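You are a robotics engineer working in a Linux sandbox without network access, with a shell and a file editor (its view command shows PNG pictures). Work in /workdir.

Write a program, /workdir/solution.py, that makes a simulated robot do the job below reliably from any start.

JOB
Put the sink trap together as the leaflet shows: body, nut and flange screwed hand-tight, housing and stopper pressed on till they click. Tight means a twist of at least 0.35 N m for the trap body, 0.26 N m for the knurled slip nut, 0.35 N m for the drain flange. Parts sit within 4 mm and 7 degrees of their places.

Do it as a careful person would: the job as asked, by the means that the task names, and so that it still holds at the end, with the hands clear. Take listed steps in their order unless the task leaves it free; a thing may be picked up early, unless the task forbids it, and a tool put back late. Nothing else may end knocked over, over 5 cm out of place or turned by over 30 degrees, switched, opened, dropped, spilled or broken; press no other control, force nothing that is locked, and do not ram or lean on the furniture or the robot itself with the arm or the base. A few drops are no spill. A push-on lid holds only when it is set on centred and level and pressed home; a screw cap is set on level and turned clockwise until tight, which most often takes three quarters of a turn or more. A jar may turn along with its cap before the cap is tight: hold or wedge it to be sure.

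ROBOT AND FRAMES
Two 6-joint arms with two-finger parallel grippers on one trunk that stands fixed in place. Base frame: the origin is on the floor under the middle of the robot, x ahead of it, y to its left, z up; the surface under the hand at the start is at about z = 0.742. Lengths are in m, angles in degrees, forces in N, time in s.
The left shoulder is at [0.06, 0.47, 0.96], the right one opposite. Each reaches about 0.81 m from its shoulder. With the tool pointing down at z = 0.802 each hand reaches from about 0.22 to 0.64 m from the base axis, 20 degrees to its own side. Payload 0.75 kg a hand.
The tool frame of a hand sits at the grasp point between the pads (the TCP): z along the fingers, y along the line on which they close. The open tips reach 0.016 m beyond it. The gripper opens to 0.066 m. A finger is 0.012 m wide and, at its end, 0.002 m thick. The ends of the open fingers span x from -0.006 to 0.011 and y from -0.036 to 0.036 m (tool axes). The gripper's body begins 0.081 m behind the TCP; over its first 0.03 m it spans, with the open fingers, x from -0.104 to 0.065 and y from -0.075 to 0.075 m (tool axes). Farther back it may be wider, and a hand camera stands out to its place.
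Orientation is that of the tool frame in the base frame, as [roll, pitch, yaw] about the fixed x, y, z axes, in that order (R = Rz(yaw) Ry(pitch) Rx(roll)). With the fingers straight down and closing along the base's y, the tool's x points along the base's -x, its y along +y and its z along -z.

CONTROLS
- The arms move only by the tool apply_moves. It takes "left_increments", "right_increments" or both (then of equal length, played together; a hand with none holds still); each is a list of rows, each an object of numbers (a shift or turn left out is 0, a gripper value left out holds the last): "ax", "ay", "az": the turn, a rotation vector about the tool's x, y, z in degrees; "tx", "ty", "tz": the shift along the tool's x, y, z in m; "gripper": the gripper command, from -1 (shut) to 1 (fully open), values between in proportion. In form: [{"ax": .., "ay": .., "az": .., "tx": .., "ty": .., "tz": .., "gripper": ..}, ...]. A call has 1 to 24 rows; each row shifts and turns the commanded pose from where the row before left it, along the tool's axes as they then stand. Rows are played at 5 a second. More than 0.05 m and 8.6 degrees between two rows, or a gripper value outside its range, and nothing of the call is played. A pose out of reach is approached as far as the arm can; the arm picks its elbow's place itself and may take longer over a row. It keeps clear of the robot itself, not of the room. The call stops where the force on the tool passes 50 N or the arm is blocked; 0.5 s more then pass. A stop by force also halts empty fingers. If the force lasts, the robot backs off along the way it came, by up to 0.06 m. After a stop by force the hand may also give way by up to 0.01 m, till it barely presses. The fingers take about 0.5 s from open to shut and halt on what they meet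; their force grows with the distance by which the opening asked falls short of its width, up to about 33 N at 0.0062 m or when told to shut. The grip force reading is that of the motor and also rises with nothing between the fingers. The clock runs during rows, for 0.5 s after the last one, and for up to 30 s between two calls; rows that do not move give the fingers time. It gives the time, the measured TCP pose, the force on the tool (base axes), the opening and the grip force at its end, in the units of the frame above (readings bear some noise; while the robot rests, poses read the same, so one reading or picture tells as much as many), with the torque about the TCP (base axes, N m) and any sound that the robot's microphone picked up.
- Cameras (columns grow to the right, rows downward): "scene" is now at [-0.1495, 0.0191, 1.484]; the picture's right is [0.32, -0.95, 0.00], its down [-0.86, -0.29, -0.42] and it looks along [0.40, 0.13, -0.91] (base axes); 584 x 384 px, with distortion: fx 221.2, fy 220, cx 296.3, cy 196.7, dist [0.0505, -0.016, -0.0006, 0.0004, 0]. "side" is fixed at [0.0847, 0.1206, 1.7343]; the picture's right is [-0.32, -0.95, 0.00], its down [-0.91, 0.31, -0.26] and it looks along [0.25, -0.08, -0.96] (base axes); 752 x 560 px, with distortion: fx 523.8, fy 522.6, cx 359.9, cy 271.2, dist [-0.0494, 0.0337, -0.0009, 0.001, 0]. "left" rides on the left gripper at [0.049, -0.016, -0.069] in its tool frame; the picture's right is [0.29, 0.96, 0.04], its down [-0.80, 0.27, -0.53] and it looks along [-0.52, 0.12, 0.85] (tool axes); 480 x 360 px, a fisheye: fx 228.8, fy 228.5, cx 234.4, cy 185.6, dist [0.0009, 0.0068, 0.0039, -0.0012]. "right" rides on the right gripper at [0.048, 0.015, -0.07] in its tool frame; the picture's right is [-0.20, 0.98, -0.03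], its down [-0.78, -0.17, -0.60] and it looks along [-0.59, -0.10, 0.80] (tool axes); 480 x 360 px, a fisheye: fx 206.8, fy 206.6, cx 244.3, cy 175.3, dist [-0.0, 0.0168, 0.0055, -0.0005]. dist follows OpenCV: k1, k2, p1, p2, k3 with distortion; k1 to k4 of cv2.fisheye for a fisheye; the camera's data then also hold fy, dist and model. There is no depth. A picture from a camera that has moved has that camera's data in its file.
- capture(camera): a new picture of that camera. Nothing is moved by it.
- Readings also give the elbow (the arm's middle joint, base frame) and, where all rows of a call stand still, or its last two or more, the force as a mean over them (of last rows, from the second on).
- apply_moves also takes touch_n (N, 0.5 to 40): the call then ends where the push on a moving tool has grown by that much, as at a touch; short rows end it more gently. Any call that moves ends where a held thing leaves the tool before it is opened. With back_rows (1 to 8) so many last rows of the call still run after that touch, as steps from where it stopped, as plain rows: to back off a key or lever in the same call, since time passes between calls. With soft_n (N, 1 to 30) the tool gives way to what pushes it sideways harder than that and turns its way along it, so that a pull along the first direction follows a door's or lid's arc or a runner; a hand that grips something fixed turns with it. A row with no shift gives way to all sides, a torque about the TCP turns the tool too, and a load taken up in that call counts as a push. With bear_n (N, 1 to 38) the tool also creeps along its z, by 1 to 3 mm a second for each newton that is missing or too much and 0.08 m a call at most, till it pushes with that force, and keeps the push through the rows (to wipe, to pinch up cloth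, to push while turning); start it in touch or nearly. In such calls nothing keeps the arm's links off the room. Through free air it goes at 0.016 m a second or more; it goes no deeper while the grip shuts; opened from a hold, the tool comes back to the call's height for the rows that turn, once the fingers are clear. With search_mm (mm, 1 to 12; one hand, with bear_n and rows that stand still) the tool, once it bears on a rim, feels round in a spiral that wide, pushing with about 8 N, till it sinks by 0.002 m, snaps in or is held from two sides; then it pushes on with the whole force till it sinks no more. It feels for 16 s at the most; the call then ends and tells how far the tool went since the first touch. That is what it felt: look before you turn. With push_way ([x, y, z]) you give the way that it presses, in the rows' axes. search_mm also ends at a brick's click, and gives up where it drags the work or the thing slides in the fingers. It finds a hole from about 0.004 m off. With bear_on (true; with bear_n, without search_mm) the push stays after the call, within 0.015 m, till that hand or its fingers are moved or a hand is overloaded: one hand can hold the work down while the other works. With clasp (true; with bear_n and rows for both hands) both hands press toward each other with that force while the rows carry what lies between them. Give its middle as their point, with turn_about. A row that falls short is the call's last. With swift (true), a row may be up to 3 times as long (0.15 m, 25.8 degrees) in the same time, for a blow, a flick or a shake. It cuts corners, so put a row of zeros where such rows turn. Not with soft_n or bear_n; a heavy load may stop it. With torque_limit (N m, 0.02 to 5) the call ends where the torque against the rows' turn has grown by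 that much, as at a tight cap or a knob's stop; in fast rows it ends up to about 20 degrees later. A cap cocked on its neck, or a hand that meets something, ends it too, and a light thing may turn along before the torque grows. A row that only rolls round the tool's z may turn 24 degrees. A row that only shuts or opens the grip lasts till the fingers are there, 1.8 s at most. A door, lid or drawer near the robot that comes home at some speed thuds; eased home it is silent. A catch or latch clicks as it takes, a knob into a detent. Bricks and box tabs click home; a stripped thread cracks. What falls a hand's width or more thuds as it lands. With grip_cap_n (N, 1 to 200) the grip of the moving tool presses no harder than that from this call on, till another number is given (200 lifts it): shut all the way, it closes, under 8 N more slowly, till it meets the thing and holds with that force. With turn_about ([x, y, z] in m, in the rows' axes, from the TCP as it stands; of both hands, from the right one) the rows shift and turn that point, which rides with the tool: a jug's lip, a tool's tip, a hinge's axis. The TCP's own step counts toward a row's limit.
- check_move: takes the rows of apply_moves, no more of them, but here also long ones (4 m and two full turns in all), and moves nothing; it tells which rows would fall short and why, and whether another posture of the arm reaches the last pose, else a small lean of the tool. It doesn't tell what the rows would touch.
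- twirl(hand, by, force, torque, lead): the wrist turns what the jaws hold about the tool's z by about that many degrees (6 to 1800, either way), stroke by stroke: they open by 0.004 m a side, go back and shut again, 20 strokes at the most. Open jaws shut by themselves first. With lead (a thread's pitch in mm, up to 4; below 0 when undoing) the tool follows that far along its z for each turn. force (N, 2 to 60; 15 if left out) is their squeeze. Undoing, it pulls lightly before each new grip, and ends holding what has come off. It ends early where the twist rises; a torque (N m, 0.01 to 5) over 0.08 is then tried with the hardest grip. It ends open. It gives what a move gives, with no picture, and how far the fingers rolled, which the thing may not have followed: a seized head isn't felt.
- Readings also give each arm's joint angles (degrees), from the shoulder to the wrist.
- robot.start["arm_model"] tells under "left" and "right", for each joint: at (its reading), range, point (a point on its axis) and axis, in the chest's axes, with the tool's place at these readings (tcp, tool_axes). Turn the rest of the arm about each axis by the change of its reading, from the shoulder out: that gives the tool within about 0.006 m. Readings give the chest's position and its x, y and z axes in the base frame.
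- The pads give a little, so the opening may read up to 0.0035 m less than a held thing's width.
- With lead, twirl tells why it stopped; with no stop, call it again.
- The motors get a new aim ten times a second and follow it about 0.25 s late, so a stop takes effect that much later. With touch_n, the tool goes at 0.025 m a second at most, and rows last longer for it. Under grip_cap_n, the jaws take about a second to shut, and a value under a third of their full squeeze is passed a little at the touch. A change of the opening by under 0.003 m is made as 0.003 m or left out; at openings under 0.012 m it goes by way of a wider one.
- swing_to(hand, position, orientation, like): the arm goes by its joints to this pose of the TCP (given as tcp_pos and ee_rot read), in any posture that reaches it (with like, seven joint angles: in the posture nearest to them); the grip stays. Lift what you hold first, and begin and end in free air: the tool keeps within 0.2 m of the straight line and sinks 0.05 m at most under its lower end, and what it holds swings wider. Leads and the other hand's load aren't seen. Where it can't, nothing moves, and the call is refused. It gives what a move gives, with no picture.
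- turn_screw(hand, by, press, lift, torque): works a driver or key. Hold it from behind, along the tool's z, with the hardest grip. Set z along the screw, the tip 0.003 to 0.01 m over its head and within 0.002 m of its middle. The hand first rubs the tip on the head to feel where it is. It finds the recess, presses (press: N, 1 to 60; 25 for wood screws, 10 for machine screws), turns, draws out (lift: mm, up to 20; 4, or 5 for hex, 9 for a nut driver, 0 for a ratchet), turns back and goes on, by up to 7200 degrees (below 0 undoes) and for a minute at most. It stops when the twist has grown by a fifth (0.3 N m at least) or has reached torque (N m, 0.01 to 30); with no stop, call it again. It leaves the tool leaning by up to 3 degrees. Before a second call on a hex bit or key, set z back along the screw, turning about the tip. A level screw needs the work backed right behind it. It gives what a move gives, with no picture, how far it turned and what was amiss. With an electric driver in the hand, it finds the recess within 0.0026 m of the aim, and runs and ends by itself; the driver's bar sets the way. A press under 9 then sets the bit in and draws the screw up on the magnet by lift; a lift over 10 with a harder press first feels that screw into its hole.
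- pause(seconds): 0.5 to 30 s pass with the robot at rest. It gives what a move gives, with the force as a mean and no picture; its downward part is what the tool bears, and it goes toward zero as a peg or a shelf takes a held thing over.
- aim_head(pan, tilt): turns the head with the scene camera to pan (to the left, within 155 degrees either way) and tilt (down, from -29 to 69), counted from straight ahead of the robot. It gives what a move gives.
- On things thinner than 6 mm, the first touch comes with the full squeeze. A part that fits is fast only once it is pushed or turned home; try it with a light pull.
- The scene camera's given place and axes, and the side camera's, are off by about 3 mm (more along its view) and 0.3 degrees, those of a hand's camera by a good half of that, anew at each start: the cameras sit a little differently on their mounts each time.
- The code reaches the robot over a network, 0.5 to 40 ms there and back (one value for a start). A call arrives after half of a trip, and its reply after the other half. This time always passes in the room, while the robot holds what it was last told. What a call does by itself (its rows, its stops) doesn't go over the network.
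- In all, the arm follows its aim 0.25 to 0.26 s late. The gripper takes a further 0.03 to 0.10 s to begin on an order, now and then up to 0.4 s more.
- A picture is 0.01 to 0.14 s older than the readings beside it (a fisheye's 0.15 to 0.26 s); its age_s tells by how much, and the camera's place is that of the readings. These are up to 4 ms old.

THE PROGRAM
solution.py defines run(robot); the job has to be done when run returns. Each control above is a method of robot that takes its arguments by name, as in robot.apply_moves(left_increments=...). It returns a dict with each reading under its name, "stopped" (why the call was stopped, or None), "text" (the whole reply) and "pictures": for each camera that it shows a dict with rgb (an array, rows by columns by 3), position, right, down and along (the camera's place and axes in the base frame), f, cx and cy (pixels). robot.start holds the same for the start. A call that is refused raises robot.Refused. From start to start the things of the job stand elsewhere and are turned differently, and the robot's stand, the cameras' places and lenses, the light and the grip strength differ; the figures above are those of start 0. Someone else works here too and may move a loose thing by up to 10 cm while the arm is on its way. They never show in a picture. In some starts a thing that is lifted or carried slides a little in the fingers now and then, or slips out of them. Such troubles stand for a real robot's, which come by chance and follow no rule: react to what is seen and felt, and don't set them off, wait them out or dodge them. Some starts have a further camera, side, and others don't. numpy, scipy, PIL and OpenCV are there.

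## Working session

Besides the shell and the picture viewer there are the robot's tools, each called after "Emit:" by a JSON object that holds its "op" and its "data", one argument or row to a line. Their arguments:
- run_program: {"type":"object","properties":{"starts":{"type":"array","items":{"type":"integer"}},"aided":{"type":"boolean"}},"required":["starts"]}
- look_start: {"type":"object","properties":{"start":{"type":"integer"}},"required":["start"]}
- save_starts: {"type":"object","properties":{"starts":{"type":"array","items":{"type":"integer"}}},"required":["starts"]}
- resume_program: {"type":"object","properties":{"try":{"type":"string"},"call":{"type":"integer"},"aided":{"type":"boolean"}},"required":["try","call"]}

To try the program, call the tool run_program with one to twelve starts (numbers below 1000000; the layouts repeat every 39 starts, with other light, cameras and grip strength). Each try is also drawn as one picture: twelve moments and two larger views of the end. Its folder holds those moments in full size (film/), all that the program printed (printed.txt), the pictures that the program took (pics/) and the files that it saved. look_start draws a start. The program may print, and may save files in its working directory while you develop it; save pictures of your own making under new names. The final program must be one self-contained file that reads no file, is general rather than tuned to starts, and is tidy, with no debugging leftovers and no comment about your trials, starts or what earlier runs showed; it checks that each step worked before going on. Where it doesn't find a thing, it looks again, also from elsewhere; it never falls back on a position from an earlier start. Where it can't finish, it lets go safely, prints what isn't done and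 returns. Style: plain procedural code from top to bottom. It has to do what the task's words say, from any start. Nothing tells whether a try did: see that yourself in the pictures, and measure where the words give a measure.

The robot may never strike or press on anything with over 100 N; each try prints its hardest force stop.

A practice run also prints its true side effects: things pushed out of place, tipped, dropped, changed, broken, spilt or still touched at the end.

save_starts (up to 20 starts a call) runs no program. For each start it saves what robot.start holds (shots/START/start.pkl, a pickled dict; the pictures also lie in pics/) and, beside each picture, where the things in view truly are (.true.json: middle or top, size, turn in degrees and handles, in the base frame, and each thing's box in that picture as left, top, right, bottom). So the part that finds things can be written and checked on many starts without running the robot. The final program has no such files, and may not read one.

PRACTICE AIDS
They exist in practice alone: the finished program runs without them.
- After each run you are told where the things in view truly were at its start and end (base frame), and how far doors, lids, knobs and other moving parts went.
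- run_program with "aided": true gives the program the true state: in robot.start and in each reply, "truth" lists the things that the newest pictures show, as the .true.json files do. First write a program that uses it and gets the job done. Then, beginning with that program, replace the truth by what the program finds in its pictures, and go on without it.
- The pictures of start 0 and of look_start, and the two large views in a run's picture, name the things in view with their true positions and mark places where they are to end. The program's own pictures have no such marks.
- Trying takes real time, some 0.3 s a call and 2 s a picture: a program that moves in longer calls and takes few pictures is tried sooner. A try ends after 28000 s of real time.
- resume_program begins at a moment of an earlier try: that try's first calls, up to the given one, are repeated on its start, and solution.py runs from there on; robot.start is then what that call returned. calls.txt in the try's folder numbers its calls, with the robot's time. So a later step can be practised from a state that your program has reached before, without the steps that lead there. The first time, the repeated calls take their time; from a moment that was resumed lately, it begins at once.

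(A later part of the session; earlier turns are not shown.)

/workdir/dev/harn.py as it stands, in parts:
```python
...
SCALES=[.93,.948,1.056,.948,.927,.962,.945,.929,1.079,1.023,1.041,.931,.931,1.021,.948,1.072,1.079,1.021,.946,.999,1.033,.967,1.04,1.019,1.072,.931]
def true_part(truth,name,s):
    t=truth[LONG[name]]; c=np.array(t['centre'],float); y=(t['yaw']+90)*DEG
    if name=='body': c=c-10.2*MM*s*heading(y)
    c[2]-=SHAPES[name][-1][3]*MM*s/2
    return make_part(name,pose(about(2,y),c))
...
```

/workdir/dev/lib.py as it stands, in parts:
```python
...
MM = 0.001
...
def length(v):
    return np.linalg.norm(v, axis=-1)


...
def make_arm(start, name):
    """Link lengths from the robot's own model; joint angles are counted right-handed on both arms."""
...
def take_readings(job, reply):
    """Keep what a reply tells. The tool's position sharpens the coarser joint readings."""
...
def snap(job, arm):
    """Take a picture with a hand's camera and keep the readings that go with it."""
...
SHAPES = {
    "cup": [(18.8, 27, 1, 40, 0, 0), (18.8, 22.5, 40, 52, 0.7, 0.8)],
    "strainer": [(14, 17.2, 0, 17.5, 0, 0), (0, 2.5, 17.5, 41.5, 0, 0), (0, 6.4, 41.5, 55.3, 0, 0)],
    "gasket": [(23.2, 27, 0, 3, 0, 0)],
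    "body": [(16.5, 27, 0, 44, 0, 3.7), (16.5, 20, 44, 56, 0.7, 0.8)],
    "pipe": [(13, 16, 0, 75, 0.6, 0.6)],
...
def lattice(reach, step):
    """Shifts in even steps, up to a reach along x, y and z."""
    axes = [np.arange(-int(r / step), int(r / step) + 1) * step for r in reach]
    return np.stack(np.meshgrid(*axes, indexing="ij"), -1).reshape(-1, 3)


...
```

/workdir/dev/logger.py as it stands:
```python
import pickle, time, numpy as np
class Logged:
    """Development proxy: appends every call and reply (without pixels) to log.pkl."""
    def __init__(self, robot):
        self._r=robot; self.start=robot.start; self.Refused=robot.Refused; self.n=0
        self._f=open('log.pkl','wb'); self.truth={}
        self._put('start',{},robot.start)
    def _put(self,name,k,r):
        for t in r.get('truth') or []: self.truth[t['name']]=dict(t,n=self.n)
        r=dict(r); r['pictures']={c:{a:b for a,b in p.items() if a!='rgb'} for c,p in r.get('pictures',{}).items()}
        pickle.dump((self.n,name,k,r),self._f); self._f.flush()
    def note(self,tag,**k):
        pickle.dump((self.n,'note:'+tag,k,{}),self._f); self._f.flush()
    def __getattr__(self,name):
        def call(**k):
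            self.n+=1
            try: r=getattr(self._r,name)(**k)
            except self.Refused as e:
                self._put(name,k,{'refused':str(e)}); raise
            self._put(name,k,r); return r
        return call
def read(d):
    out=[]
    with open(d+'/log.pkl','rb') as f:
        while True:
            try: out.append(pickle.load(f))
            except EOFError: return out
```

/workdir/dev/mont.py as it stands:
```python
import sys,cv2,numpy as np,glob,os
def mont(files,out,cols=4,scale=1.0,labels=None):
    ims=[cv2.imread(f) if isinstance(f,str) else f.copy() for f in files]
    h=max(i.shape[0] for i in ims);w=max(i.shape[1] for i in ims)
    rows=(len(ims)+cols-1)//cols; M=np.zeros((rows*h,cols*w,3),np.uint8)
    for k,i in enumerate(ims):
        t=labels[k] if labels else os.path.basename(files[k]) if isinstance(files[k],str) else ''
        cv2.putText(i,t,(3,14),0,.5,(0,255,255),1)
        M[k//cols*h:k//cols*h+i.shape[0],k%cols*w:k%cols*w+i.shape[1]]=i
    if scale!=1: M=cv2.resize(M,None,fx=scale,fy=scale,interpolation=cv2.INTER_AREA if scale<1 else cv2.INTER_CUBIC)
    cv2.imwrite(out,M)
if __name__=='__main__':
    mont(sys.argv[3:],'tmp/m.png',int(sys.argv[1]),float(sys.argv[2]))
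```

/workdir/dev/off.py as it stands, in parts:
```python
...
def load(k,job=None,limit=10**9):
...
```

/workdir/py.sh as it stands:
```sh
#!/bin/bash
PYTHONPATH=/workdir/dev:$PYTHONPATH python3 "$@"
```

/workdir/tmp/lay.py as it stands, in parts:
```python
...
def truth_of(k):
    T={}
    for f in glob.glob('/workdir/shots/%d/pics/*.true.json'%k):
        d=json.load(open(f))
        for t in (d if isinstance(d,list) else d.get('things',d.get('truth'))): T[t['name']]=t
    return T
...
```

View /workdir/tmp/m.png

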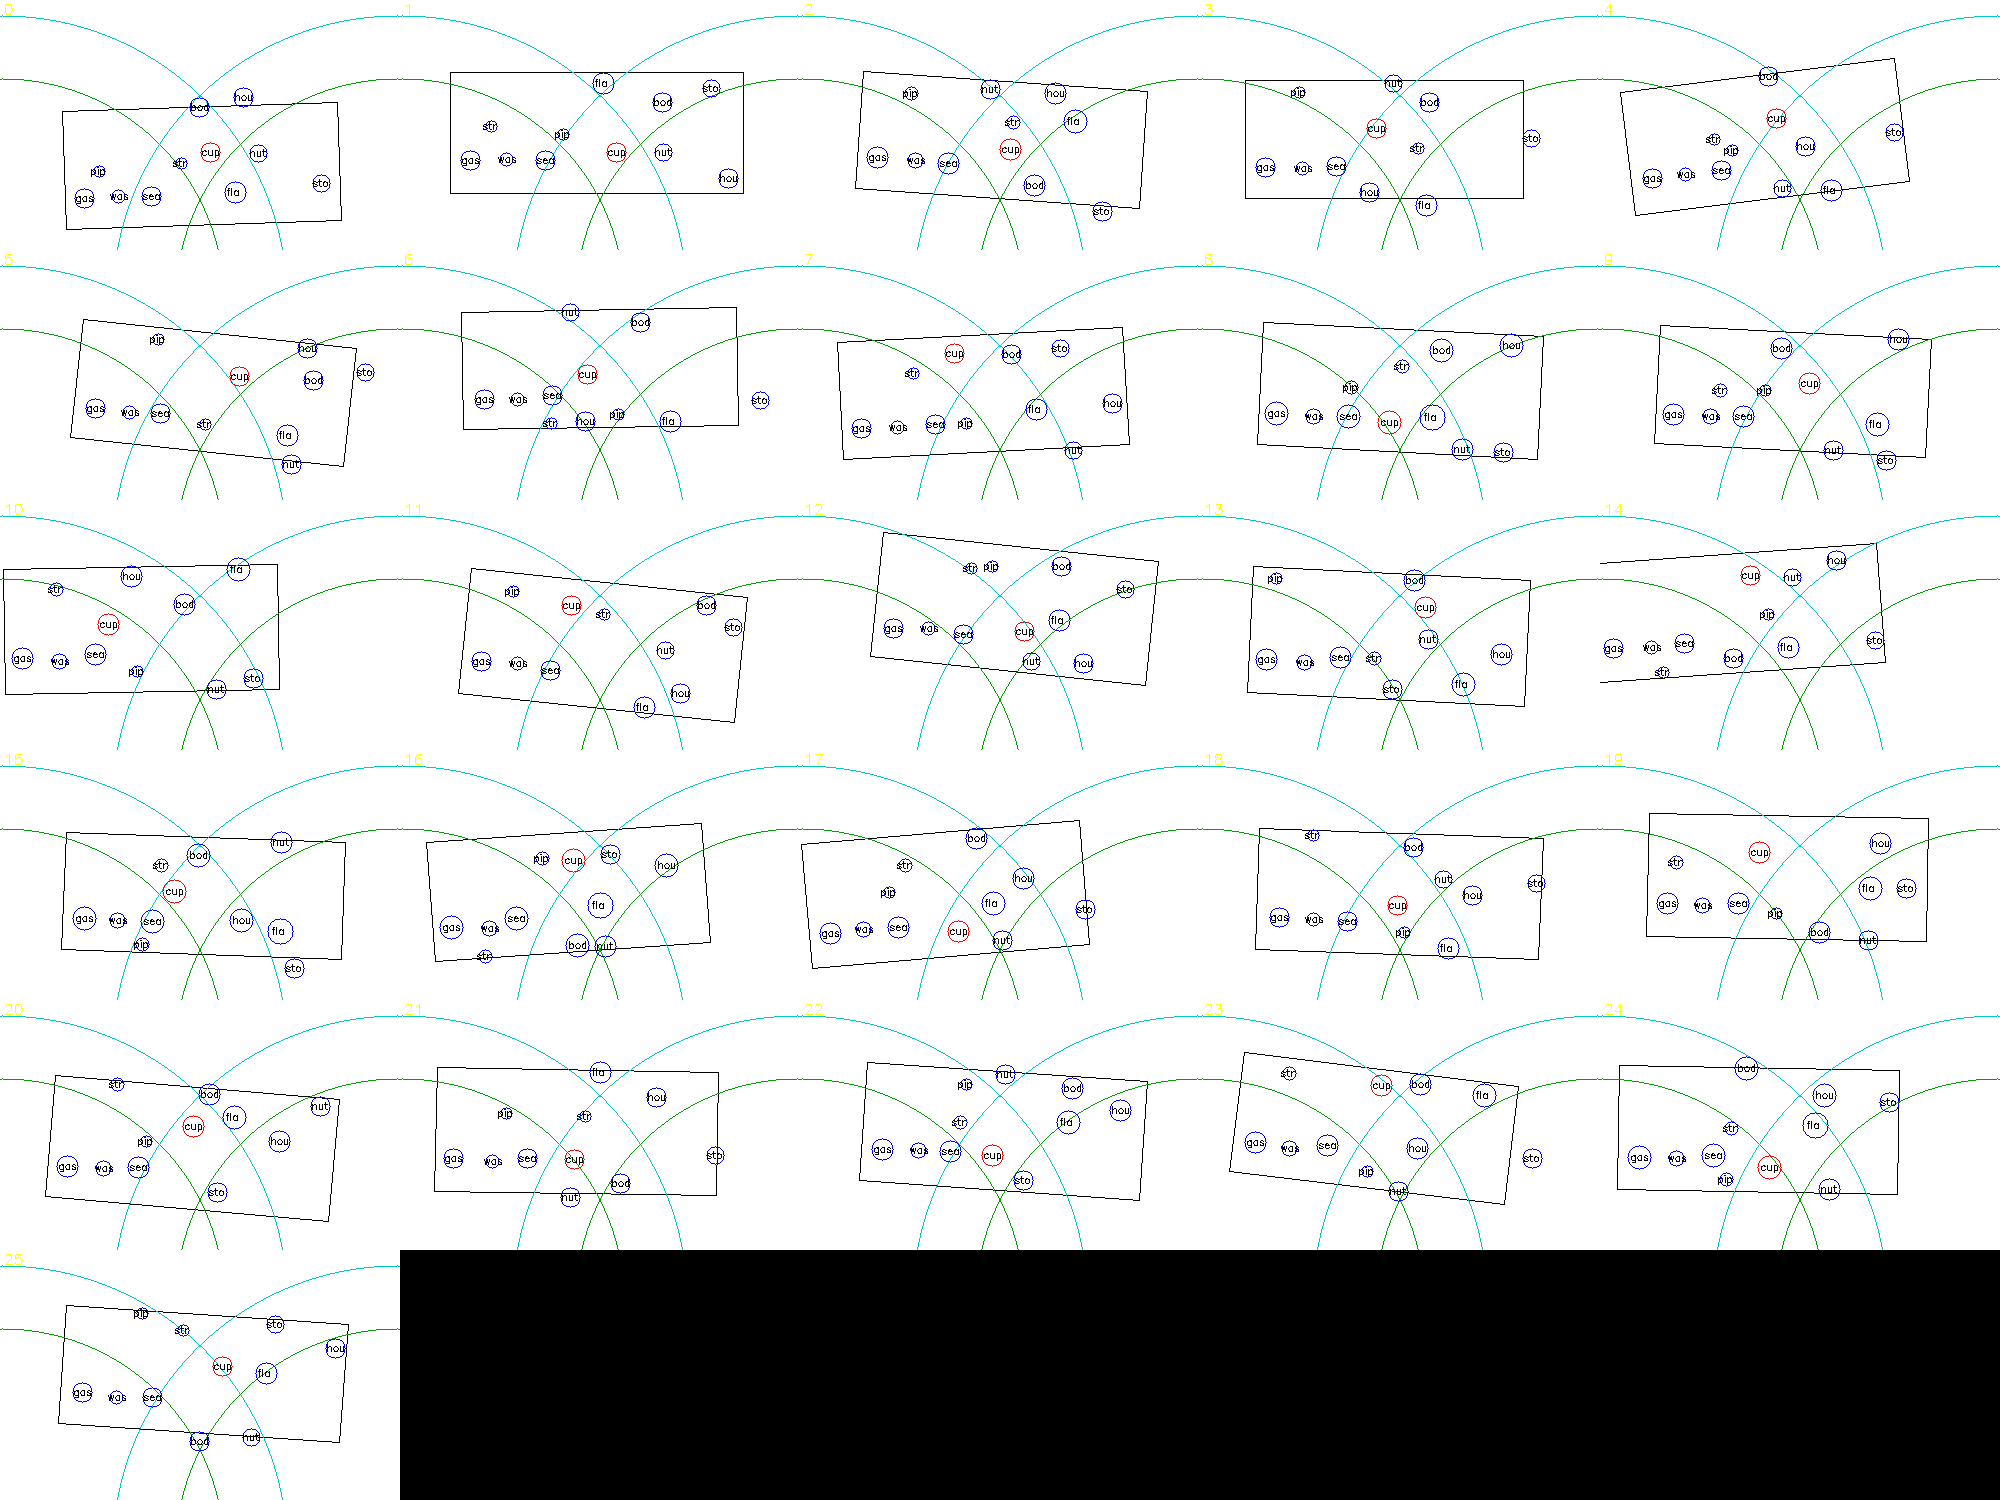

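```bash
cd /workdir && cat > tmp/lay2.py <<'E'
from off import *
sys.path.insert(0,'tmp'); from lay import truth_of
def mkjob(k):
    T=truth_of(k); s=pickle.load(open('/workdir/shots/%d/start.pkl'%k,'rb'))
    job=Record(arms=[make_arm(s,h) for h in('left','right')],heard='',scale=SCALES[k],built=[]); take_readings(job,s)
    job.robot=Record(capture=lambda camera:s)
    for a in job.arms: snap(job,a)
    job.parts={n:true_part(T,n,job.scale) for n in SHAPES}; job.board=job.parts['seal'].frame[2,3]-7.5*MM; job.T=T
    return job
if __name__=='__main__':
  for k in range(26):
    job=mkjob(k)
    if k==0: print(job.arms[0].upper,job.arms[0].fore,job.arms[0].hand)
    P={n:p.frame[:2,3] for n,p in job.parts.items()}
    hull=cv2.convexHull(np.float32([P[n] for n,p in job.parts.items() if p.frame[2,3]>job.board-2*MM]))
    G=lattice((.15,.25,0),.005)[:,:2]+[.42,0]
    ins=np.array([cv2.pointPolygonTest(hull,tuple(g),True) for g in G]); free=np.min([length(G-P[n]) for n in P if n!='cup'],0)
    r=np.sort([length(G-a.shoulder[:2]) for a in job.arms],0); out=[]
    for w,o,m in((.53,.68,.012),(.535,.72,.012),(.545,.72,0)):
        ok=(r[0]<w)&(r[1]<o)&(ins>m); i=np.argmax(free*ok); out.append('%s %3.0f'%(G[i],free[i]*ok[i]/MM))
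    print(k,*out,sep='   ')
E
./py.sh tmp/lay2.py
```

```text
0.3058991500478548 0.29998154943262756 0.1997269385936709
0   [ 0.39 -0.06]  81   [ 0.41  0.14] 103   [ 0.42  0.14] 107
1   [ 0.38 -0.06] 102   [ 0.39 -0.04] 110   [ 0.37 -0.03] 134
2   [ 0.42 -0.10]  90   [ 0.42 -0.10]  93   [ 0.36  0.02] 105
3   [ 0.40  0.07]  85   [ 0.40  0.07]  89   [ 0.41  0.06]  97
4   [ 0.41 -0.11]  96   [ 0.46 -0.12] 108   [ 0.47 -0.12] 111
5   [ 0.43 -0.10] 112   [ 0.46 -0.12] 146   [ 0.47 -0.12] 150
6   [ 0.41 -0.11]  73   [ 0.46 -0.12] 107   [ 0.47 -0.12] 114
7   [ 0.33 -0.01]  98   [ 0.45  0.11]  99   [ 0.32 -0.02] 106
8   [ 0.35  0.03]  96   [ 0.34  0.02] 102   [ 0.33  0.03] 106
9   [ 0.42 -0.09] 117   [ 0.42 -0.08] 124   [ 0.43 -0.07] 134
10   [ 0.38  0.05]  99   [ 0.46  0.12] 102   [ 0.46 -0.11] 116
11   [ 0.38 -0.05] 114   [ 0.38 -0.04] 117   [ 0.38 -0.03] 124
12   [ 0.43 -0.10]  47   [ 0.42 -0.14]  69   [ 0.42 -0.14]  69
13   [ 0.35 -0.07]  88   [ 0.35 -0.07]  88   [ 0.35 -0.07]  88
14   [ 0.43  0.10]  68   [ 0.44 -0.10]  85   [ 0.43 -0.07] 103
15   [ 0.30  0.01] 123   [ 0.30  0.01] 123   [ 0.29  0.01] 128
16   [ 0.42  0.10] 102   [ 0.42  0.10] 102   [ 0.42  0.10] 102
17   [ 0.34  0.12] 123   [ 0.34  0.12] 123   [ 0.33  0.12] 124
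18   [ 0.39 -0.09]  85   [ 0.46  0.12]  99   [ 0.47  0.12] 104
19   [ 0.42 -0.09]  88   [ 0.42 -0.08]  90   [ 0.43 -0.07]  95
20   [ 0.38  0.04] 102   [ 0.38  0.04] 102   [ 0.39  0.04] 102
21   [ 0.43 -0.10] 104   [ 0.41 -0.15] 126   [ 0.41 -0.15] 126
22   [ 0.42 -0.10]  88   [ 0.43 -0.09]  91   [ 0.37  0.04]  94
23   [ 0.43  0.10]  67   [ 0.44  0.10]  75   [ 0.46 -0.12]  94
24   [ 0.38  0.05] 129   [ 0.38  0.05] 129   [ 0.38  0.05] 129
25   [ 0.42 -0.09]  97   [ 0.42 -0.07] 102   [ 0.42 -0.07] 107
```

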